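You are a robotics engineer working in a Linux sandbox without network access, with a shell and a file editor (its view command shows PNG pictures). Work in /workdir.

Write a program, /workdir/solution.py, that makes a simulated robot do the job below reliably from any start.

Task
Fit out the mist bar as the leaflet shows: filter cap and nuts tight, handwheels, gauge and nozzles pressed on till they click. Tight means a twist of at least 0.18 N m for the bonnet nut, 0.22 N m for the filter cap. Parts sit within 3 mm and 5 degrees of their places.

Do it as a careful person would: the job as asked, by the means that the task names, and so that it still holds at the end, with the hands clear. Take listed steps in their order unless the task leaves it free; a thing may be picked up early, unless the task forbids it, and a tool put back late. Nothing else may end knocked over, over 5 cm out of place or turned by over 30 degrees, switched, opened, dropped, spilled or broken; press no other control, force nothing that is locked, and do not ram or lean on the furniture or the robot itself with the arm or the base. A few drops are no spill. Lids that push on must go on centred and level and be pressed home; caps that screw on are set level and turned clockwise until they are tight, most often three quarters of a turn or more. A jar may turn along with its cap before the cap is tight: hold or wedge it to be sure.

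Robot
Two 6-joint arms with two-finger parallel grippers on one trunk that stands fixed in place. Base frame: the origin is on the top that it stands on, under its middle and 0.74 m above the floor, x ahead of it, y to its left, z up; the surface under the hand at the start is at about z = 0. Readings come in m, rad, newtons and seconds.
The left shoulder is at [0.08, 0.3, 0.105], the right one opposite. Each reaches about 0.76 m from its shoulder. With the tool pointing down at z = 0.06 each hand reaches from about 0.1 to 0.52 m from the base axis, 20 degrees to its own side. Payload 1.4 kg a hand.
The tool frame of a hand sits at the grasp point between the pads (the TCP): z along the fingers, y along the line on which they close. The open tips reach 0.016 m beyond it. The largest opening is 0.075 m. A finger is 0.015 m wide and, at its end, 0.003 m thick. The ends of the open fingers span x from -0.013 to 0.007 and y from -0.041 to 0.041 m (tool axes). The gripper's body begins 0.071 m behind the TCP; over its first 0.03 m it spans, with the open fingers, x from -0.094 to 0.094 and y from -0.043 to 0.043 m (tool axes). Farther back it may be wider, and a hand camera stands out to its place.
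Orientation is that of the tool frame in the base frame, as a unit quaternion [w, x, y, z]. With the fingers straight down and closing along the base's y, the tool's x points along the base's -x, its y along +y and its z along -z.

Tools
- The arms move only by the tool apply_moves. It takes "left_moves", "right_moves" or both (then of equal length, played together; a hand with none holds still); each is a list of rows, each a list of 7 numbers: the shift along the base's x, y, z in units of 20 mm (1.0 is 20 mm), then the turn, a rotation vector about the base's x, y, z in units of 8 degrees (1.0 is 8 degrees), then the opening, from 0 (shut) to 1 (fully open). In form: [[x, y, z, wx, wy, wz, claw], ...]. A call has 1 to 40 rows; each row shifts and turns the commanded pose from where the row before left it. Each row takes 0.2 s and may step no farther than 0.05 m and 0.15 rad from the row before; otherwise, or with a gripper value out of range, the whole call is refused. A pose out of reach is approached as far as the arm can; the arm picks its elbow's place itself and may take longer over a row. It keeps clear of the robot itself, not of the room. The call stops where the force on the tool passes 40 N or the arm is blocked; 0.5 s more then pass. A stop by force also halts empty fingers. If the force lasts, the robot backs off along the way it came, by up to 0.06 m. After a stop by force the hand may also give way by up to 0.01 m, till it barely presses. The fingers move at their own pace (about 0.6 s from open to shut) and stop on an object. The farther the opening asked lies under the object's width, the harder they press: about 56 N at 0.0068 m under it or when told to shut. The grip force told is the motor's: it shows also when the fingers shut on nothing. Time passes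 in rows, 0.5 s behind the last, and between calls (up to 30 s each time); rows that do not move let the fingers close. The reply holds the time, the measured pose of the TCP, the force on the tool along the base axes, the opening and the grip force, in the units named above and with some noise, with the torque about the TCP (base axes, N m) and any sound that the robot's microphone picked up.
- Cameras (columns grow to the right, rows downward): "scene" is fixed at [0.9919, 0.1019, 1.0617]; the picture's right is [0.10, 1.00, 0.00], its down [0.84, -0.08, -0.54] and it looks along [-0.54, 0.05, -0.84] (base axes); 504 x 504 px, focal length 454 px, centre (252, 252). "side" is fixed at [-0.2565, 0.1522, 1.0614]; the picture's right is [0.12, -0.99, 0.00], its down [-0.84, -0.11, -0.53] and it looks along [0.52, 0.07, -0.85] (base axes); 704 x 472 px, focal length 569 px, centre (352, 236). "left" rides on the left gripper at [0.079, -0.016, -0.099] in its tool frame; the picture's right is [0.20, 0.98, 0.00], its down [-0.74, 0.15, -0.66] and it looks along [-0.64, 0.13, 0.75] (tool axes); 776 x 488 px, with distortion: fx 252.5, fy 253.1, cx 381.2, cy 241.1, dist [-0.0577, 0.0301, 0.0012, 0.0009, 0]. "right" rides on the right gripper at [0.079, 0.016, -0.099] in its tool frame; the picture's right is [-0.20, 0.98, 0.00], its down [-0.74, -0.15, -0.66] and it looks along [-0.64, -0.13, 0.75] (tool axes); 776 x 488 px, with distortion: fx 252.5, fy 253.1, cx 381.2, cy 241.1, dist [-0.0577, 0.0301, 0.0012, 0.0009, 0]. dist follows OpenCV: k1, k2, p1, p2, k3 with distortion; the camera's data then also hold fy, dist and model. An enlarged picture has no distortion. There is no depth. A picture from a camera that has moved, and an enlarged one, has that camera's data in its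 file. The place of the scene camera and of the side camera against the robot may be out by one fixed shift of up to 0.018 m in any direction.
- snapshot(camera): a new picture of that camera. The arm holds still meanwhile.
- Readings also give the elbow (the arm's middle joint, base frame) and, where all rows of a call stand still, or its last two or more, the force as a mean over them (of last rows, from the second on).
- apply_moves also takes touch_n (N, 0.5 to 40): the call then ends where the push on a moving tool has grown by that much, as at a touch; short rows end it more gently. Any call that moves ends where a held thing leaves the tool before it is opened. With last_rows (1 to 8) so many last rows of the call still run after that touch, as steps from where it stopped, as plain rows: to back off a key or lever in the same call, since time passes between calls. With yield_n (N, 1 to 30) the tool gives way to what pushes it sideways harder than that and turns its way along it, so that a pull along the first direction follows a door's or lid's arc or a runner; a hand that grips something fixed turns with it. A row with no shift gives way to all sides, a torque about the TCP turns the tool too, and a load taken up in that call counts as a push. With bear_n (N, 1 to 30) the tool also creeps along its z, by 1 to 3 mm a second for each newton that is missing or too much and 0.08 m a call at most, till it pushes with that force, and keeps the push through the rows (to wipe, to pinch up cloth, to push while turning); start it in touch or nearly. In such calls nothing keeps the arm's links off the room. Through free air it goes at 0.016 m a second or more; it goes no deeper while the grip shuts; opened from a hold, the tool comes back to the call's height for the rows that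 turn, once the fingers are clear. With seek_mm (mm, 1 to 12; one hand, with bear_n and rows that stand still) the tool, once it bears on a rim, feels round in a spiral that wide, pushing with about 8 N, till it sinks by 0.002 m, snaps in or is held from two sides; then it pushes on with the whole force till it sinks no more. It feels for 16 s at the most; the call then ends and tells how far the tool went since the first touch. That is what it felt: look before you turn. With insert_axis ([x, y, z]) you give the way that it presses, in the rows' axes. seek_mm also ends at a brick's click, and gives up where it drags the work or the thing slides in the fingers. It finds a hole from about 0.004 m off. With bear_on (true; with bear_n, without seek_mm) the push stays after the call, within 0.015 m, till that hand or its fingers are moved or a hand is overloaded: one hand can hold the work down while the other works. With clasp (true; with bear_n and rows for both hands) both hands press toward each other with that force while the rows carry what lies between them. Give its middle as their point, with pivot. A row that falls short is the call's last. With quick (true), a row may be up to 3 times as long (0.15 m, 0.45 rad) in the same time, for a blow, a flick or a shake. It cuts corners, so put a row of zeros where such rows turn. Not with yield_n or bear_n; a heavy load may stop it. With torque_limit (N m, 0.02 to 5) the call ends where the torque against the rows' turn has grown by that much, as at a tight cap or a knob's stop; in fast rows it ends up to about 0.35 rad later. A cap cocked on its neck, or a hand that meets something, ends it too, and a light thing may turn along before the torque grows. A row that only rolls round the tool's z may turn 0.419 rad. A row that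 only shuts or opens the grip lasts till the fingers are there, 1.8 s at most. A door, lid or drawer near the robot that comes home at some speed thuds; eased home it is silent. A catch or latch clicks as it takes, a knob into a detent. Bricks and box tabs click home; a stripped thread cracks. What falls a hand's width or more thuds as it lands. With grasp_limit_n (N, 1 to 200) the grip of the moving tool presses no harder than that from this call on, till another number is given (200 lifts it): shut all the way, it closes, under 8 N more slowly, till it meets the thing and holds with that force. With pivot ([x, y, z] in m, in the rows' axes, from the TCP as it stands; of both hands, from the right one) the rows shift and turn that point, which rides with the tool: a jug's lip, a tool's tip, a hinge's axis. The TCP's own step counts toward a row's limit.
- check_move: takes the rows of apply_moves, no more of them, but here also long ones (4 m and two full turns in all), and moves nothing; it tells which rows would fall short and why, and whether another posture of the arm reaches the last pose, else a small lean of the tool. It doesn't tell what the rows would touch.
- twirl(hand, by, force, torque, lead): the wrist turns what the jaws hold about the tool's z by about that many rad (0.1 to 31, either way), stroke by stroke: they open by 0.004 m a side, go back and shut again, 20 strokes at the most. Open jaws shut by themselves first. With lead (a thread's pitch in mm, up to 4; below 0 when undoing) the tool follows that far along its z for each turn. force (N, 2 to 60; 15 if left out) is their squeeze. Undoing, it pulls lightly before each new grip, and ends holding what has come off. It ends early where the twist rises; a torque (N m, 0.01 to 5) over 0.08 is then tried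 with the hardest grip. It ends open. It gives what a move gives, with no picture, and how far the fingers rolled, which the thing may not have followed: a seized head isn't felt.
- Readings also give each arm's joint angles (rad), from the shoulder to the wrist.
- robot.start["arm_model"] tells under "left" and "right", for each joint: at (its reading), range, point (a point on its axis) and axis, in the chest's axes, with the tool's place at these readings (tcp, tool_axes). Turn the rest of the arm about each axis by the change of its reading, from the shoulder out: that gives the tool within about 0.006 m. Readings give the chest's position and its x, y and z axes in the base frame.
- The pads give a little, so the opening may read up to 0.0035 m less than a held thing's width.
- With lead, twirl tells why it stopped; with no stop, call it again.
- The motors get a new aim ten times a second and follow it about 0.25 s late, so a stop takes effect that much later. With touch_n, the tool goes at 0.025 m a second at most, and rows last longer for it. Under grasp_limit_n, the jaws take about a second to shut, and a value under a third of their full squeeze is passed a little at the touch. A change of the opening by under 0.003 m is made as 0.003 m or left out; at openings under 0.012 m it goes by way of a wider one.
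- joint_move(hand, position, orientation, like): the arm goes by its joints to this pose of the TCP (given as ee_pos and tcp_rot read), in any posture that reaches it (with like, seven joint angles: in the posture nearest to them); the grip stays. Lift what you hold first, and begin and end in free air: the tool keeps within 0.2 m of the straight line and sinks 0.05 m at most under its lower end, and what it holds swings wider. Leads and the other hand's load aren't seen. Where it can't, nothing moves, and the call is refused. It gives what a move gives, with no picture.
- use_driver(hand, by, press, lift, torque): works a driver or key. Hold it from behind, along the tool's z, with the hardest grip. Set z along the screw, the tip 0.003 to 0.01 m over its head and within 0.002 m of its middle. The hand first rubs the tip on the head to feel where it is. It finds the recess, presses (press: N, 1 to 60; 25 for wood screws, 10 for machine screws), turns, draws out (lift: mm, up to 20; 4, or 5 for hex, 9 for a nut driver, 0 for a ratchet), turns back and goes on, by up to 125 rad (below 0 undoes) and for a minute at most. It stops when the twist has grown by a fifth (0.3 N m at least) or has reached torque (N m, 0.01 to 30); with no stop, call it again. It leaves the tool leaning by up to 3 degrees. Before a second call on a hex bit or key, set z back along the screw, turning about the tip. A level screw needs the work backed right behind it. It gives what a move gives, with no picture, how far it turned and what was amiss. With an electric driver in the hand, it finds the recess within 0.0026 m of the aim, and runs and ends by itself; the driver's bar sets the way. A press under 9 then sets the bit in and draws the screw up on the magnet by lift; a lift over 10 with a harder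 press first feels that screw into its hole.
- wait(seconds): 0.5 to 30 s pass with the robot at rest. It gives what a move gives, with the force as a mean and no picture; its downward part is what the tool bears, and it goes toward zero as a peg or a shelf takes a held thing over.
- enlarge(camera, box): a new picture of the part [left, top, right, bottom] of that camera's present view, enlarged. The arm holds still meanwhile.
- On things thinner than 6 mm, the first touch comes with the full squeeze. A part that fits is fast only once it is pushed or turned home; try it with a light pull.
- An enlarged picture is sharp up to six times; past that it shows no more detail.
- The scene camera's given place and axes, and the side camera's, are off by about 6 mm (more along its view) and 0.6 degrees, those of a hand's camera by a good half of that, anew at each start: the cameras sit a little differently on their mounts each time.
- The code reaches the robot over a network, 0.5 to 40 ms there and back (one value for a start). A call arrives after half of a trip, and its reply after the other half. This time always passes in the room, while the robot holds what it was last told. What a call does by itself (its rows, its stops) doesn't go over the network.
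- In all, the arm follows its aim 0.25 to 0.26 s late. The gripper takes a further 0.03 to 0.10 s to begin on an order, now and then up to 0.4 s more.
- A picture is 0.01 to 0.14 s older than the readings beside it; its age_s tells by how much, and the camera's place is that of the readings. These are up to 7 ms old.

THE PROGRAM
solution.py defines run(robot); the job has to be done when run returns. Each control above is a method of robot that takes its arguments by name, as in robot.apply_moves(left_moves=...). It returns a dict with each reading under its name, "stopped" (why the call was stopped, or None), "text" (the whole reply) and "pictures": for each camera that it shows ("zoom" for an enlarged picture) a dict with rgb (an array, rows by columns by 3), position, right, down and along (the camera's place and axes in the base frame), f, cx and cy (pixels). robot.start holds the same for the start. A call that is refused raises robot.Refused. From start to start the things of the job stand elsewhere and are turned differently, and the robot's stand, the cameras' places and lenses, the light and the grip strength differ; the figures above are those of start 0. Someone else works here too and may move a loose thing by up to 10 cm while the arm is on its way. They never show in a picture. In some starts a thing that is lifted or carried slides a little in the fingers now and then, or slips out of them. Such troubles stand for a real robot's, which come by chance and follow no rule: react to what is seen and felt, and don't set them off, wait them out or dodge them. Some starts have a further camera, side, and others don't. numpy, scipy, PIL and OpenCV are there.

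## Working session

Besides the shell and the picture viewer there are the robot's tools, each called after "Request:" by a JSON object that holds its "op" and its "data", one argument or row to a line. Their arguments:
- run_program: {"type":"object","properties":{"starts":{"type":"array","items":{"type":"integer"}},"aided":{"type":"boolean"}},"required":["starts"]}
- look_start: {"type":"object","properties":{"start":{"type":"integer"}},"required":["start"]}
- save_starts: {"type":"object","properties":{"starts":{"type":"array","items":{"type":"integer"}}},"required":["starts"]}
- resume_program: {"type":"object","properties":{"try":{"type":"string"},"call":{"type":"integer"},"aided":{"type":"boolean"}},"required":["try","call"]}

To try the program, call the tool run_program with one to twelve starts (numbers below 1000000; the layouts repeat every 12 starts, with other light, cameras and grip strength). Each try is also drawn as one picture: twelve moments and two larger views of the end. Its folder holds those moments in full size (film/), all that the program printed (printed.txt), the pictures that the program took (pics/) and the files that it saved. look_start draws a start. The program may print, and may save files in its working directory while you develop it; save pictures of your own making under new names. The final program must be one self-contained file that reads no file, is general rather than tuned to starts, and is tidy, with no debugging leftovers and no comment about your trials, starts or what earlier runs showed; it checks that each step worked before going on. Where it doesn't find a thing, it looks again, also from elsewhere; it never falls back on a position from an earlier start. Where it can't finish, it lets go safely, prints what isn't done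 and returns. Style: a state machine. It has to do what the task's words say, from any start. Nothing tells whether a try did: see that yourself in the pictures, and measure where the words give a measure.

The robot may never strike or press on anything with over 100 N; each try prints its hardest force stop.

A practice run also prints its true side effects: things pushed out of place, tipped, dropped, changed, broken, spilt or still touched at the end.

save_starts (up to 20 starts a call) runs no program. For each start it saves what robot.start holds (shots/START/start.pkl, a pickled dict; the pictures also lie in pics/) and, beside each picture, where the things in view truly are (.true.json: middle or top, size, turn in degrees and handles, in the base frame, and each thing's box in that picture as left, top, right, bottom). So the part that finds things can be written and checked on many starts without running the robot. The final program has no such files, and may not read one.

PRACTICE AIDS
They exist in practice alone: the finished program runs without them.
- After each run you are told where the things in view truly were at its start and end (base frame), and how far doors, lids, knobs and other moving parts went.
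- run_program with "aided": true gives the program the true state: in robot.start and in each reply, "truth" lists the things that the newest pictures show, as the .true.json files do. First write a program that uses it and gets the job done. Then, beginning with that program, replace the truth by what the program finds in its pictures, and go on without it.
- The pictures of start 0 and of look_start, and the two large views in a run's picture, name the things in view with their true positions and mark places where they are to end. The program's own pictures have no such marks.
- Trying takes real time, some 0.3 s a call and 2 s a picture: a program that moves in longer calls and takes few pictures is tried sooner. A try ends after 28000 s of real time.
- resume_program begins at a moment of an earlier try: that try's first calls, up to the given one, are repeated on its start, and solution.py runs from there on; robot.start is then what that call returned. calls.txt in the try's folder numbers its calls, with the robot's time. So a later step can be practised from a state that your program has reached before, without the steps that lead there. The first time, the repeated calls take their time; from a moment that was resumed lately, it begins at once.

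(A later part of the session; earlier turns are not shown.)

```bash
cd /workdir && ls && wc -l src/*.py
```

```text
build.py
dev
mont.py
pics
runs
shots
solution.py
src
start0
v
    89 src/a_geom.py
   162 src/b_solids.py
   113 src/c_models.py
   271 src/d_view.py
    85 src/e_kin.py
    98 src/f_room.py
   317 src/g_arm.py
   403 src/h_find.py
   106 src/i_plan.py
   316 src/j_grasp.py
   117 src/k_survey.py
   628 src/l_job.py
  2705 total
```

```bash
cd /workdir && cat src/g_arm.py
```

```text
# ---------------------------------------------------------------- arms

VERBOSE = False  #D
OPEN = 0.075
FAST, SLOW = 0.04, 0.01
STIFFNESS = np.array([80.0, 80, 80, 10, 10, 10])
FRICTION, FRICTION_PER_LOAD = np.array([8, 5, 9, 10, 12, 11]) * MM, np.array([2, 2, 1.5, 7, 7, 7]) * MM
FLEX = np.array([1.1, 1.0, 3.0, 5.0]) * MM
PLAY, SAG = np.array([1.5, 1, 0.4, 1, 1, 1.6]) * MM, np.array([0, -2, -2, -2, 0, 0]) * MM


class Calibration:
    """A Kalman filter for the place of the bar, and for each arm's joint offsets, camera mount, give under load and play at the base."""

    def __init__(self):
        self.state = np.r_[np.zeros(3), np.zeros(12), FLEX, PLAY[0], np.zeros(12), FLEX, PLAY[0]]
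        self.loosen()

    def loosen(self):
        arm = [0.01, 0.012, 0.02, 0.03, 0.03, 0.06] + [0.004] * 3 + [0.006] * 3 + [0.0004, 0.0005, 0.003, 0.003, 0.0011]
        self.doubt = np.diag(np.r_[0.02, 0.02, 0.06, arm, arm] ** 2)

    def of(self, side, state=None):
        return (self.state if state is None else state)[3:].reshape(2, -1)[int(side == "right")]

    def bar(self, state=None):
        x, y, yaw = (self.state if state is None else state)[:3]
        return frame(rot_z(yaw), (x, y, 0))

    def slopes(self, pose_of):
        """How a pose, given as a function of the state, changes with it."""
        pose = pose_of(self.state)
        return np.array([step_between(pose, pose_of(self.state + step)) for step in np.eye(len(self.state)) * 1e-6]).T / 1e-6

    def learn(self, view, solids, seen, others, noise, guess, least=0.45):
        """Fits solids to a view; `seen` gives their pose as a function of the state. Returns the fit if it is sound."""
        pose, slopes = seen(self.state), self.slopes(seen)
        doubt = slopes @ self.doubt @ slopes.T + noise
        reach = np.clip(2.5 * math.sqrt(np.linalg.eigvalsh(doubt[:3, :3])[-1]), 2 * MM, 0.014)
        fit = Fit(view, Body(solids, pose), others, doubt, reach, guess(pose, reach))
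        if fit.match < least or fit.points < 30:
            return None
        softening = np.linalg.inv(np.eye(6) + fit.knowledge @ noise)
        self.doubt = np.linalg.inv(np.linalg.inv(self.doubt) + slopes.T @ softening @ fit.knowledge @ slopes)
        self.doubt = (self.doubt + self.doubt.T) / 2
        self.state = self.state + self.doubt @ slopes.T @ softening @ fit.evidence
        return fit


class Arm:
    """One arm. Poses and joint angles are the true ones as far as the calibration knows them; the aim that is
    sent to the motors leads them by each joint's sag, friction and play."""

    def __init__(self, robot, side, calibration):
        self.robot, self.side, self.calibration = robot, side, calibration
        self.lens = robot.start["pictures"][side]
        self.read, self.lag = None, np.zeros(6)
        self.stickiness, self.push = np.ones(6), np.zeros(6)
        self.take(robot.start)
        self.aim, self.opening, self.adrift, self.heard = self.read.copy(), OPEN, False, ""
        self.mount = inverse(tool_pose(side, self.read)) @ picture_pose(self.lens)
        self.held, self.failures = None, []

    def take(self, reply):
        """Keeps the readings of a reply."""
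        side, sign = self.side, -SIDES[self.side]
        q = reply[side + "_joint angles"]
        rough = np.array([sign * q[0], q[1], q[3], q[4], sign * (q[5] - math.pi / 2), sign * q[6]])
        slopes = jacobian(side, rough)[:3]
        read = rough + slopes.T @ np.linalg.solve(slopes @ slopes.T + 0.12 ** 2 * np.eye(3), reply[side + "_ee_pos"] - tool_pose(side, rough)[:3, 3])
        if self.read is not None:
            self.lag = np.clip(self.lag - (read - self.read) / np.maximum(self.play(), 0.4 * MM), -1, 1)
        self.read, self.gap = read, reply[side + "_finger_gap"]
        self.wrench = np.r_[reply[side + "_contact_force"], reply[side + "_torque"]]
        self.reply = reply

    def play(self, state=None):
        """How far each joint stays behind its reading once it moves; `lag` is the share of that which is taken up."""
        return np.r_[self.calibration.of(self.side, state)[16], PLAY[1:]]

    def bias(self, torques, state=None):
        """How far the joints are beyond their readings when they bear these torques."""
        own = self.calibration.of(self.side, state)
        return own[:6] + np.r_[0, own[12:16], 0] * torques

    def true(self, reading, state=None):
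        read, lag = reading
        return read + lag * self.play(state) + self.bias(gravity(self.side, read), state)

    @property
    def joints(self):
        return self.read + self.lag * self.play() + self.bias(gravity(self.side, self.read) - torques_for(self.side, self.read, self.push))

    @property
    def pose(self):
        return tool_pose(self.side, self.joints)

    def camera_in_tool(self, state=None):
        return stepped(self.mount, self.calibration.of(self.side, state)[6:12])

    def camera(self, reading, state=None):
        return tool_pose(self.side, self.true(reading, state)) @ self.camera_in_tool(state)

    def row(self, step):
        return np.r_[step / np.repeat([0.02, 8 * DEG], 3), self.opening / OPEN].tolist()

    def rows_to(self, aims):
        rows, last = [], self.aim
        for aim in aims:
            span = step_between(*tool_pose(self.side, np.array([last, aim])))
            count = 1 + int(max(norm(span[:3]) / 0.042, norm(span[3:]) / 0.13, np.abs(aim - last).max() / 0.2))
            poses = tool_pose(self.side, np.linspace(last, aim, count + 1))
            rows += [self.row(step_between(a, b)) for a, b in itertools.pairwise(poses)]
            last = aim
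        return rows

    def solve(self, poses):
        """The joint angles for tool poses, and how far inside the motors' ranges they are (below 0: out of reach)."""
        joints, beyond = solve_joints(self.side, poses)
        return joints, self.inside(joints) - beyond

    def inside(self, joints):
        reading = joints - self.bias(0)
        return np.minimum(reading - LOWEST, HIGHEST - reading).min(-1)

    def raised(self, tools, by):
        """Tool poses so much higher. With the arm nearly stretched they also turn as it does about its shoulder, to stay within reach."""
        out = (tools[..., :3, 3] - shoulder(self.side)) * [1, 1, 0]
        far, swing = np.linalg.norm(out, axis=-1), np.arctan2(out[..., 1], out[..., 0])
        turn = turns(2, swing) @ turns(1, -by / far * np.interp(self.solve(tools)[0][..., 2], (0.9, 1.3), (1, 0))) @ turns(2, -swing)
        return frames(turn @ tools[..., :3, :3], tools[..., :3, 3] + by * UP)

    def anchor(self):
        """Tells the motors their aim outright, as after a call that was cut short it is unknown."""
        pose = tool_pose(self.side, self.aim)
        turn = np.roll(Rotation.from_matrix(pose[:3, :3]).as_quat(), 1)
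        with contextlib.suppress(self.robot.Refused):
            self.take(self.robot.joint_move(hand=self.side, position=pose[:3, 3].tolist(), orientation=turn.tolist(),
                                            like=self.reply[self.side + "_joint angles"]))
            self.adrift = False

    def send(self, aims, opening=None, **options):
        """Plays aims (joint angles as read) as rows. Tells whether all of them were played."""
        if self.adrift:
            self.anchor()
        aims = np.clip(aims, LOWEST - [0, 0, 0.07, 0, 0, 0], HIGHEST)
        self.opening = self.opening if opening is None else float(np.clip(opening, 0, OPEN))
        rows, self.aim = self.rows_to(aims), aims[-1]
        for first in range(0, len(rows), 40):
            reply = self.robot.apply_moves(**{self.side + "_moves": rows[first:first + 40]}, **options)
            self.take(reply)
            self.heard += " ".join(line for line in reply["text"].splitlines() if "heard" in line)
            if reply["stopped"] or "out of reach" in reply["text"]:
                note('cut short:', reply['stopped'], [l for l in reply['text'].splitlines() if 'reach' in l])  #D
                self.aim, self.adrift, self.push = self.read.copy(), True, np.zeros(6)
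                return False
        return True

    def rows_of(self, legs):
        """The joint angles, row by row, along legs: each is a path of joint angles and its pace in metres a row."""
        goals = [self.joints]
        for path, pace in legs:
            goals += list(eased(self.side, np.r_[goals[-1:], np.atleast_2d(path)], pace))
        return np.array(goals)

    def leads(self, goals, pushes):
        """The aims that take the joints through some goals while the tool pushes, and for the last of them each joint's
        friction, the way it goes and the angle at which it took that way."""
        aims, last, turned, way, slack = [], goals[0], goals[0], np.zeros(6), -self.lag
        for goal, push in zip(goals[1:], pushes):
            moved = np.abs(goal - last) > 1.5 * MM
            turned = np.where(moved & (np.sign(goal - last) != way), last, turned)
            way, last = np.where(moved, np.sign(goal - last), way), np.where(moved, goal, last)
            slack = np.where(way == 0, slack, way)
            load = torques_for(self.side, goal, push)
            borne = gravity(self.side, goal) - load
            aims.append(goal - self.bias(borne) + SAG + slack * self.play() + way * self.friction(borne) + load / STIFFNESS)
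        return aims, self.friction(borne), way, turned

    def reaches(self, *legs):
        """Asks the robot whether it would follow some legs without meeting itself."""
        if self.adrift:
            self.anchor()
        aims = np.array(self.leads(self.rows_of(legs), itertools.repeat(np.zeros(6)))[0])
        poses = tool_pose(self.side, np.r_[[self.aim], aims[::-(1 + len(aims) // 40)][::-1]])
        rows = [self.row(step_between(a, b)) for a, b in itertools.pairwise(poses)]
        return "every row is in reach" in self.robot.check_move(**{self.side + "_moves": rows})["text"]

    def follow(self, *legs, rest=2, free=True, push=(0,) * 6, **options):
        """Goes along legs while its push (a force, and its moment about the base's origin) changes to the one given.
        In free air it learns the joints' friction."""
        goals, push = list(self.rows_of(legs)), np.array(push, float)
        ramp = 1 + int(norm(push[:3] - self.push[:3]) / 3)
        goals += goals[-1:] * max(ramp + 1 - len(goals), 0)
        aims, friction, way, turned = self.leads(goals, [self.push + (push - self.push) * min(row / ramp, 1) for row in range(1, len(goals))])
        self.push = push
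        played = self.send(aims + aims[-1:] * rest + [aims[-1] - way * friction], **options)
        short = (goals[-1] - self.joints) * (np.abs(goals[-1] - turned) > 12 * MM) * np.abs(way)
        note('   short', short * 1e3, 'way', way.astype(int), 'free' if free else '') if VERBOSE else 0  #D
        if played and free and goals[-1][2] > 1.1 and legs and legs[-1][1] < FAST:
            self.stickiness = np.clip(self.stickiness * (1 + 0.08 * way * np.clip(short, -8 * MM, 8 * MM) / friction), 0.7, 1.4)
        return played

    def exerted(self):  #D
        return np.linalg.lstsq(jacobian(self.side, self.joints).T, STIFFNESS * (self.aim - self.read - SAG), rcond=1e-3)[0]  #D
  #D
    def dip(self, point, depth):
        """Lowers a point of the tool by the shoulder joint alone, step by step till it is there or stands on something.
        The other joints stick and keep it on its way."""
        top, first, slope = carry(self.pose, point)[2], self.joints[1], -self.slopes(point)[2, 1]
        friction, aim = self.friction(gravity(self.side, self.read))[1], self.aim.copy()
        aim[1] = self.read[1] + SAG[1] + 0.7 * friction
        for _ in range(16):
            sunk = top - carry(self.pose, point)[2]
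            wrist_gave, shoulder_lags = (self.joints[1] - first) * slope - sunk, ((aim - self.read - SAG)[1] - 1.25 * friction) * slope
            if depth - sunk < 0.6 * MM or wrist_gave > 1.3 * MM or shoulder_lags > 3 * MM:
                break
            aim[1] += np.clip(0.85 * (depth - sunk), 1.2 * MM, 3 * MM) / slope
            if not self.send([aim] * 2):
                return
        note('   dip', depth * 1e3, 'left', (depth - sunk) * 1e3, 'gave', wrist_gave * 1e3, 'calls', _, 'lead', (aim - self.read - SAG)[1] / friction)  #D
        aim[1] = self.read[1] + SAG[1]
        self.send([aim])

    def friction(self, torques):
        """By how much the aim has to lead each joint to move it while it bears these torques."""
        return (FRICTION + FRICTION_PER_LOAD * np.abs(torques)) * self.stickiness

    def doubt_in_height(self, tool):
        """By how much the shoulder's friction may leave the tool above or below a pose."""
        joints = self.solve(tool)[0]
        return 2 * MM + self.friction(gravity(self.side, joints))[1] * abs(jacobian(self.side, joints)[2, 1]) / 2

    def slopes(self, point):
        """How a point of the tool moves with each joint."""
        slopes = jacobian(self.side, self.joints)
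        return slopes[:3] + np.cross(slopes[3:].T, self.pose[:3, :3] @ point).T

    def line_to(self, pose, start=None):
        """The joint angles along a straight line to a pose of the tool."""
        start = self.pose if start is None else start
        span = step_between(start, pose)
        count = 1 + int(max(norm(span[:3]) / 0.004, norm(span[3:]) / 0.04))
        return solve_joints(self.side, np.array([stepped(start, span * (i + 1) / count) for i in range(count)]))[0]

    def go(self, pose, pace=0.015, **options):
        return self.follow((self.line_to(pose), pace), **options)

    def unswung(self, pose, point):
        """A pose, leaned a little about a point of the tool where that spares a move of the base joint, which moves coarsely."""
        swing, wrist, pivot = self.joints[0], carry(pose, -TCP), carry(pose, point)
        sideways = np.array([-math.sin(swing), math.cos(swing), 0])
        axis = np.cross(wrist - pivot, sideways)
        lean = -axis * ((wrist - shoulder(self.side)) @ sideways) / (axis @ axis)
        return frame(rot_vec(lean), pivot) @ shifted(pose, -pivot) if norm(lean) < 1.3 * DEG else pose

    def nudge(self, point, goal, within, dip=True):
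        """Turns the wrist, which moves more finely than the arm, till a dip would take a point of the tool to a goal,
        or without one till the point is as near to the goal as the wrist can take it."""
        misses = [np.inf] * 2
        for _ in range(6):
            slopes, miss = self.slopes(point)[:, [1, 3, 4]] * [dip, 1, 1], goal - carry(self.pose, point)
            turn = np.linalg.solve(slopes.T @ slopes + 0.01 ** 2 * np.eye(3), slopes.T @ miss)[1:]
            misses.append(norm(miss - slopes[:, 0] * miss[2] / slopes[2, 0] if dip else slopes[:, 1:] @ turn))
            if misses[-1] < within or misses[-1] > 0.9 * misses[-3] > 2 * within:
                break
            if not self.follow((self.joints + np.r_[0, 0, 0, np.clip(turn, -0.03, 0.03), 0], FAST)):
                break
        return misses[-1] < within

    def grip(self, opening, **options):
        """Works the fingers while the arm stands still."""
        self.send([self.aim] * 3, opening, **options)

    def look(self, points=None, margin=0.01, closest=6):
        """A picture from the hand, enlarged on some points (`closest` times at most) if any are given."""
        height, width = self.lens["rgb"].shape[:2]
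        reading = (self.read, self.lag)
        pose = self.camera(reading)
        low, high = np.zeros(2), np.array([width, height], float)
        if points is not None:
            local = carry(inverse(pose), np.atleast_2d(points))
            depth = np.maximum(local[:, 2:], 0.03)
            slope = np.clip(local[:, :2] / depth, -1.5, 1.5)
            square = (slope ** 2).sum(1, keepdims=True)
            k1, k2 = self.lens["dist"][:2]
            pixels = slope * (1 + k1 * square + k2 * square ** 2) * self.lens["f"] + [self.lens["cx"], self.lens["cy"]]
            rim = margin / depth * self.lens["f"]
            first, last = (pixels - rim).min(0), (pixels + rim).max(0)
            half = high / 2 * np.clip(((last - first) / high).max(), 1 / closest, 1)
            middle = np.clip((first + last) / 2, half, high - half)
            low, high = np.maximum(middle - half, 0), np.minimum(middle + half, high)
        reply = self.robot.enlarge(camera=self.side, box=[*map(float, low), *map(float, high)])
        view = View(reply["pictures"]["zoom"], pose)
        view.arm, view.reading, view.gap, view.zoom = self, reading, self.gap, width / (high - low)[0]
        return view


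def pushing(point, force):
    """A downward push at a point."""
    return -force * np.r_[UP, np.cross(point, UP)]


def eased(side, path, pace):
    """The rows that lead along a path of joint angles, beginning and ending gently."""
    travel = np.linalg.norm(np.diff(tool_pose(side, path)[:, :3, 3], axis=0), axis=1)
    along = np.r_[0, np.cumsum(np.maximum(travel, 0.3 * np.linalg.norm(np.diff(path, axis=0), axis=1)) + 1e-9)]
    count = math.ceil(along[-1] / pace) + 2 * (along[-1] > pace)
    steps = np.minimum(np.minimum(np.arange(count) + 1, count - np.arange(count)), 3)
    return np.array([np.interp(np.cumsum(steps) / steps.sum() * along[-1], along, angles) for angles in path.T]).T


def picture_pose(picture):
    axes = np.c_[picture["right"], picture["down"], picture["along"]]
    return frame(Rotation.from_matrix(axes).as_matrix(), picture["position"])
```

```bash
cd /workdir && cat src/l_job.py | head -330
```

```text
# ---------------------------------------------------------------- the job

SQUEEZE = {SCREEN: 25, RING: 25}
FIRMEST = {"lay": 12, "screw": 4, "press": 32}
PITCH, STROKE, FREE_TURN, TIGHT = 2 * MM, 30 * DEG, 990 * DEG, 0.38


class Job:
    """The state machine. Each state does one thing, checks it, and returns the state to go on with."""

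    def __init__(self, robot):
        self.robot, self.scene = robot, Scene(robot)
        self.survey, self.chance = Survey(self.scene), np.random.default_rng(2)
        self.todo, self.undone, self.tries = [list(step) for step in STEPS], [], collections.Counter()
        self.move, self.seat, self.tool, self.unchecked = None, None, None, []
        self.slip, self.placed, self.felt = np.eye(4), False, False
        self.level, self.turned, self.ahead, self.sweep, self.twists = 0.0, 0.0, 0.0, 0.0, []

    def run(self):
        state = self.look_round
        while state:
            try:
                state = state()
            except self.robot.Refused:
                state = self.choose if self.may("refusal", 4) else self.finish if state != self.finish else None

    def may(self, what, most, within=None):
        """Counts a try at something for the present seat, or within one move, and tells whether it is still allowed."""
        self.tries[within or self.seat, what] += 1
        return self.tries[within or self.seat, what] <= most

    # ------------------------------------------------------------ what to do next

    def look_round(self):
        if not (self.survey.find_bar() and self.survey.calibrate()):
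            return self.look_round if self.may("survey", 1) else self.finish
        for count in range(12):
            if count >= 4 and self.survey.complete():
                break
            self.survey.look_further()
        note('known', count, [(k.name, len(self.scene.all_of(k))) for k in FIXTURES + PARTS if len(self.scene.all_of(k)) != k.count])  #D
        self.scene.floor, self.unchecked = 0, [thing for thing in self.scene.loose if thing.kind in PARTS]
        return self.choose

    def choose(self):
        scene = self.scene
        if any(arm.held for arm in scene.arms):
            return self.set_aside
        if self.unchecked:
            return self.rescue
        self.todo = [step for step in self.todo if step]
        if not self.todo:
            return self.finish
        self.seat = max(self.todo[0], key=lambda seat: min(norm((scene.bar @ seat.pose)[:3, 3] - shoulder(side)) for side in SIDES))
        self.move = plan_move(scene, self.seat, self.chance)
        if self.move is None:
            note('no move for', self.seat.kind.name, [t.middle * 1e3 for t in scene.all_of(self.seat.kind)])  #D
            return self.search
        m = self.move  #D
        note('MOVE', m.thing.kind.name, m.thing.middle * 1e3, m.arm.side, 'tilt', m.pick.grasps.tilt[m.grasp] / DEG, 'h', m.pick.grasps.pinch[m.grasp] * 1e3, 'skew', m.pick.skew / DEG, 'cost', m.cost, 'seat' if m.seat else 'table', (m.seat or m.put).pose[:3, 3] * 1e3)  #D
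        return self.approach if self.may("move", 12) else self.give_up

    def rescue(self):
        """Before anything is fitted, moves a part away from where it would later be hemmed in."""
        thing = self.unchecked[-1]
        self.move = plan_rescue(self.scene, thing, self.chance) if thing in self.scene.loose and self.may("rescue", 6, thing) else None
        if self.move:
            m = self.move  #D
            note('MOVE', m.thing.kind.name, m.thing.middle * 1e3, m.arm.side, 'tilt', m.pick.grasps.tilt[m.grasp] / DEG, 'skew', m.pick.skew / DEG, 'cost', m.cost, 'RESCUE', m.put.pose[:3, 3] * 1e3)  #D
            return self.approach
        self.unchecked.pop()
        return self.choose

    def search(self):
        """Looks for a part that is missing, or more closely at those for which there is no grasp."""
        scene, kind = self.scene, self.seat.kind
        if not self.may("search", 16):
            return self.give_up
        count, known = self.tries[self.seat, "search"], scene.all_of(kind)
        if count > 3:
            scene.astray.add(kind)
        if count % 6 == 0:
            scene.unseen = np.maximum(scene.unseen, 0.6)
        self.survey.look_further(np.array([known[count // 2 % len(known)].middle]) if known and count % 2 else None)
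        return self.choose

    def give_up(self):
        """Leaves out the present seat, and what would have to go on top of it."""
        left = [seat for step in self.todo for seat in step if norm(seat.pose[:2, 3] - self.seat.pose[:2, 3]) < MM]
        note('GIVE UP', [seat.kind.name for seat in left])  #D
        self.undone += left
        self.todo = [[seat for seat in step if seat not in left] for step in self.todo]
        return self.choose

    def finish(self):
        if self.move and self.move.arm.held:
            self.leave()
        for arm in self.scene.arms:
            self.park(arm)
        left = self.undone + [seat for step in self.todo for seat in step]
        print("Not done: " + ", ".join(seat.kind.name for seat in left) if left else "All parts are fitted.")

    def park(self, arm):
        return np.abs(arm.joints - PARKED).max() < 0.15 or Room(self.scene, arm).travel(PARKED)

    def hover(self, arm, tool, then=None):
        """Takes the tool to a pose by a free way, if it may then go straight on to another."""
        joints, inside = arm.solve(tool)
        onward = [] if then is None else [(arm.line_to(then, tool), SLOW)]
        return inside > 0 and Room(self.scene, arm).travel(joints, onward, rest=3)

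    # ------------------------------------------------------------ picking up

    def approach(self):
        move = self.move
        arm, self.tool = move.arm, move.pick.tool(move.grasp)
        self.park(self.scene.other(arm))
        arm.anchor()
        if Room(self.scene, arm).clear(arm.joints[None], hand_balls(arm.side, move.pick.opening))[0][0] > 4 * MM or self.park(arm):
            arm.grip(move.pick.opening)
        if self.hover(arm, arm.raised(self.tool, RISE), self.tool):
            return self.aim
        note('NO WAY')  #D
        arm.failures.append((self.tool, 8))
        self.tries[self.seat, "move"] -= 0.75
        return self.choose

    def aim(self):
        """Measures the part and its neighbours from above it, and checks that the grasp is still a good one."""
        scene, move = self.scene, self.move
        arm, thing, planned = move.arm, move.thing, move.pick.tool(move.grasp)
        for count in range(4):
            view = scene.look(arm, thing.middle, 0.075)
            scene.see_bar(view)
            found = scene.find_again(view, thing)
            shot(view, 'pick', [thing])  #D
            if not found:
                arm.failures.append((planned, 2))
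                return self.look_back
            if count == 0:
                scene.notice(view, sure=thing)
            wanted = levelled(thing.pose) @ inverse(move.pick.pose) @ planned
            note('seen', (wanted - planned)[:3, 3] * 1e3, 'slip', (view.slip @ wanted - wanted)[:3, 3] * 1e3, 'arm off', step_between(arm.raised(view.slip @ wanted, RISE), arm.pose) * 1e3)  #D
            if norm(step_between(planned, wanted) * [1, 1, 1, 0.2, 0.2, 0.2]) > 0.03 or not move.pick.allows(scene, thing, wanted, move.grasp):
                return self.choose
            self.slip, wanted = view.slip, view.slip @ wanted
            self.tool, off = arm.unswung(wanted, (0, 0, 0.009)), norm((wanted - arm.pose)[:2, 3])
            if off < 6 * MM and (self.tool is not wanted or count == 3):
                if Room(scene, arm).permits((arm.line_to(self.tool), SLOW)):
                    return self.reach_ring if thing.kind is RING else self.reach
                break
            if not (self.hover(arm, arm.raised(wanted, RISE)) if off > 0.01 else arm.go(arm.raised(wanted, RISE), rest=3)):
                break
        arm.failures.append((planned, 8))
        return self.choose

    def look_back(self):
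        """Looks round for a part that isn't where it was."""
        scene, arm, thing = self.scene, self.move.arm, self.move.thing
        note('NOT THERE')  #D
        thing.blur, thing.sightings, thing.absences = 0.01, 0, thing.absences + 1
        scene.notice(scene.look(arm))
        if thing in scene.loose and thing.absences > 2:
            scene.loose.remove(thing)
        scene.miss(thing.middle)
        self.survey.look_further(np.array([thing.middle]))
        return self.choose

    def reach(self):
        """Brings the open fingers down round the part, the last bit by feel or, if they come from the side, by the wrist."""
        arm, goal, lying = self.move.arm, carry(self.tool, TIP), self.move.thing.lying
        above, near = arm.raised(self.tool, 0.8 * RISE), arm.raised(self.tool, arm.doubt_in_height(self.tool))
        arm.follow((arm.line_to(above), 0.012), (arm.line_to(near, above), 0.008))
        note('near', (carry(arm.pose, TIP) - goal) * 1e3, 'for', (near - self.tool)[2, 3] * 1e3)  #D
        arm.nudge(TIP, goal, 1.2 * MM)
        arm.dip(TIP, carry(arm.pose, TIP)[2] - goal[2] + 1.5 * MM * lying)
        note('down', (carry(arm.pose, TIP) - goal) * 1e3, step_between(self.tool, arm.pose)[3:] / DEG)  #D
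        if self.tool[2, 2] > -0.55 and not lying:
            arm.nudge(TIP, goal, 0.8 * MM, dip=False)
            note('wrist', (carry(arm.pose, TIP) - goal) * 1e3, step_between(self.tool, arm.pose)[3:] / DEG)  #D
        return self.grasp if carry(arm.pose, TIP)[2] - goal[2] < (2.5 if self.move.pick.skew and not lying else 7.5) * MM else self.missed

    def reach_ring(self):
        """Brings one fingertip down inside the ring and one outside it, till they stand on what it lies on."""
        scene, move = self.scene, self.move
        arm, ring = move.arm, move.thing
        for aside in np.array([0.6, -0.4, 1.6]) * MM:
            arm.go(arm.raised(self.tool, 0.019 if move.pick.skew else 0.0095), 0.01, rest=3)
            before, view = carry(self.slip, ring.middle), scene.look(arm, ring.middle, 0.045, slip=self.slip)
            scene.find_again(view, ring)
            self.slip, middle = view.slip, carry(view.slip, ring.middle)
            self.tool = shifted(self.tool, middle - before)
            out = unit((carry(self.tool, CORNER) - middle) * [1, 1, 0])
            ground = carry(self.tool, CORNER) + aside * out
            arm.nudge(CORNER, ground + 4.5 * MM * UP, 0.4 * MM)
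            arm.dip(CORNER, carry(arm.pose, CORNER)[2] - ground[2] + 3 * MM)
            note('ring tip', (carry(arm.pose, CORNER) - ground) @ np.c_[out, np.cross(UP, out), UP] * 1e3, 'moved', (middle - before) * 1e3)  #D
            shot(scene.look(arm, ring.middle, 0.045, slip=self.slip), 'tip', [ring])  #D
            if carry(arm.pose, CORNER)[2] < ground[2] + 3.3 * MM:
                return self.grasp
        return self.missed

    def grasp(self):
        """Shuts the fingers, lifts the part and checks that it has come along."""
        scene, move = self.scene, self.move
        arm, thing, grasps, tool = move.arm, move.thing, move.pick.grasps, move.arm.pose
        arm.grip(0, grasp_limit_n=SQUEEZE.get(thing.kind, 55))
        width = grasps.width[move.grasp]
        note('gap', arm.gap * 1e3, 'width', width * 1e3, 'force', arm.reply[arm.side + '_grasp_force'], step_between(tool, arm.pose) * 1e3)  #D
        if not -min(4 * MM, 0.4 * width) < arm.gap + 1.2 * MM - width < min(4 * MM, 0.4 * width) + 0.025 * abs(move.pick.skew):
            return self.missed
        planned, pinch = grasps.in_tool[move.grasp], grasps.pinch[move.grasp] * UP
        seen = planned if move.pick.skew else inverse(tool) @ self.slip @ levelled(thing.pose)
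        place = carry(seen, pinch) * [1, 0, 1] + carry(planned, pinch) * [0, 1, 0]
        thing.in_tool = frame(turn_onto(planned[:3, 2], unit(seen[:3, 2] * [1, 0, 1])) @ planned[:3, :3], place) @ frame(None, -pinch)
        thing.planned, thing.width, arm.held = planned, min(arm.gap, width), thing
        scene.loose.remove(thing)
        arm.go(arm.raised(arm.pose, RISE), 0.012, free=False)
        if self.sight() or self.holds():
            return self.bring
        arm.held = None
        scene.loose.append(thing)
        return self.missed

    def holds(self):
        arm = self.move.arm
        return arm.gap > min(0.6 * arm.held.width, 6 * MM)

    def missed(self):
        move = self.move
        note('MISSED')  #D
        move.arm.failures.append((self.tool, 3))
        move.arm.grip(move.pick.opening)
        move.arm.go(move.arm.raised(move.arm.pose, max((self.tool - move.arm.pose)[2, 3] + RISE, 0)), 0.012, free=False)
        found = self.scene.find_again(self.scene.look(move.arm, move.thing.middle, 0.075, slip=self.slip), move.thing)
        if not found:
            self.scene.astray.add(move.thing.kind)
        return self.choose if found else self.look_back

    def lost(self):
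        """Looks for a part that has left the fingers."""
        scene, arm, thing = self.scene, self.move.arm, self.move.thing
        note('LOST', arm.gap * 1e3)  #D
        places = np.array([thing.middle, arm.pose[:3, 3]]) * [1, 1, 0]
        arm.held = None
        arm.follow(free=False, rest=0)
        scene.astray.add(thing.kind)
        for place in np.linspace(*places, 4):
            scene.miss(place, 0.16)
        self.survey.look_further(places[1:])
        self.survey.look_further()
        return self.choose

    # ------------------------------------------------------------ carrying

    def goal(self):
        """The pose in which the held part is to end, as the arm's own readings have it."""
        move = self.move
        return shifted(self.slip @ self.scene.bar @ move.seat.pose, move.parallax) if move.seat else move.put.pose

    def foot(self):
        """Where the held part's foot is against its goal, and how its axis leans."""
        part = inverse(self.goal()) @ self.move.arm.pose @ self.move.thing.in_tool
        return np.r_[part[:3, 3], part[:2, 2]]

    def tool_for(self, height, like=None):
        """The pose of the tool, near another, that holds the part in line over its goal with its foot so much higher."""
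        goal, in_tool = shifted(self.goal(), height * UP), self.move.thing.in_tool
        part = (self.move.arm.pose if like is None else like) @ in_tool
        return frame(turn_onto(part[:3, 2], goal[:3, 2]) @ part[:3, :3], goal[:3, 3]) @ inverse(in_tool)

    def sight(self, seat=None):
        """Measures the held part, and the post of a seat, in one picture. Tells whether the part is there."""
        scene, move = self.scene, self.move
        points = carry(move.arm.pose @ move.thing.in_tool, move.thing.kind.skin.points)
        if seat:
            points = np.r_[points, [carry(self.goal(), (min(seat.entry - 0.035, 0.03) - seat.home) * UP)]]
        view = scene.look(move.arm, points, 0.014, slip=self.slip)
        seen = self.holds() and scene.see_held(view, max(abs(move.pick.skew) / 2, (15 if move.thing.kind is RING else 2) * DEG))
        if seat and scene.see_seat(view, seat):
            self.slip, self.placed = view.slip, True
        note('sight', self.foot() * 1e3 if seat else '', truth_of(self))  #D
        return seen

    def slid(self):
        """Tells whether the part sits so differently in the fingers that the way to put it has to be chosen anew."""
        thing = self.move.thing
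        return norm(carry(thing.in_tool, thing.kind.middle) - carry(thing.planned, thing.kind.middle)) > 4 * MM or (
            angle_between(thing.in_tool[:3, 2], thing.planned[:3, 2]) > 6 * DEG)

    def bring(self):
        """Carries the part to above its goal."""
        scene, move = self.scene, self.move
        arm, seat = move.arm, move.seat
        if self.slid():
            return self.rethink
        self.slip, self.placed, move.parallax = np.eye(4), False, np.zeros(3)
        lift = (move.put.pose - self.goal())[2, 3] + move.put.rise - 3 * MM
        there = self.hover(arm, self.tool_for(lift, move.put.tool(move.grasp)))
        if not self.holds():
            return self.lost
        if not there:
            return self.baulk
        if not seat:
            return self.put_down
        view = scene.look(arm)
        fit = scene.see_bar(view)
        self.slip = view.slip
        note('bar', fit and round(fit.match, 2), fit and round(fit.points), 'slip', (self.goal() - scene.bar @ seat.pose)[:3, 3] * 1e3)  #D
        return self.align

    def baulk(self):
        """Counts it against the way in which the hand stands at the goal that the part couldn't be put there."""
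        note('BAULK')  #D
        self.move.arm.failures.append((self.move.put.tool(self.move.grasp), 5))
        return self.rethink

    def rethink(self):
        """Chooses anew how the hand is to stand at the goal, for the part as it now sits in the fingers."""
        move = self.move
        arm, seat, thing, room = move.arm, move.seat, move.thing, Room(self.scene, move.arm)
        bearable = move.put.best[move.grasp] + 8
        if seat and norm(self.foot()[:2]) < 0.03 and self.foot()[2] < seat.over - seat.home + 8 * MM:
            arm.go(shifted(arm.pose, (seat.over - seat.home + 0.012 - self.foot()[2]) * UP), 0.01, free=False)
        move.put = seat_station(room, seat) if seat else Station(room, thing.kind, move.put.pose, 0.01)
        move.grasp, thing.planned = 0, thing.in_tool
        note('rethink: cost', move.put.best[0], bearable)  #D
        return self.bring if move.put.best[0] < bearable and self.may("rethink", 4, move) else self.set_aside
```

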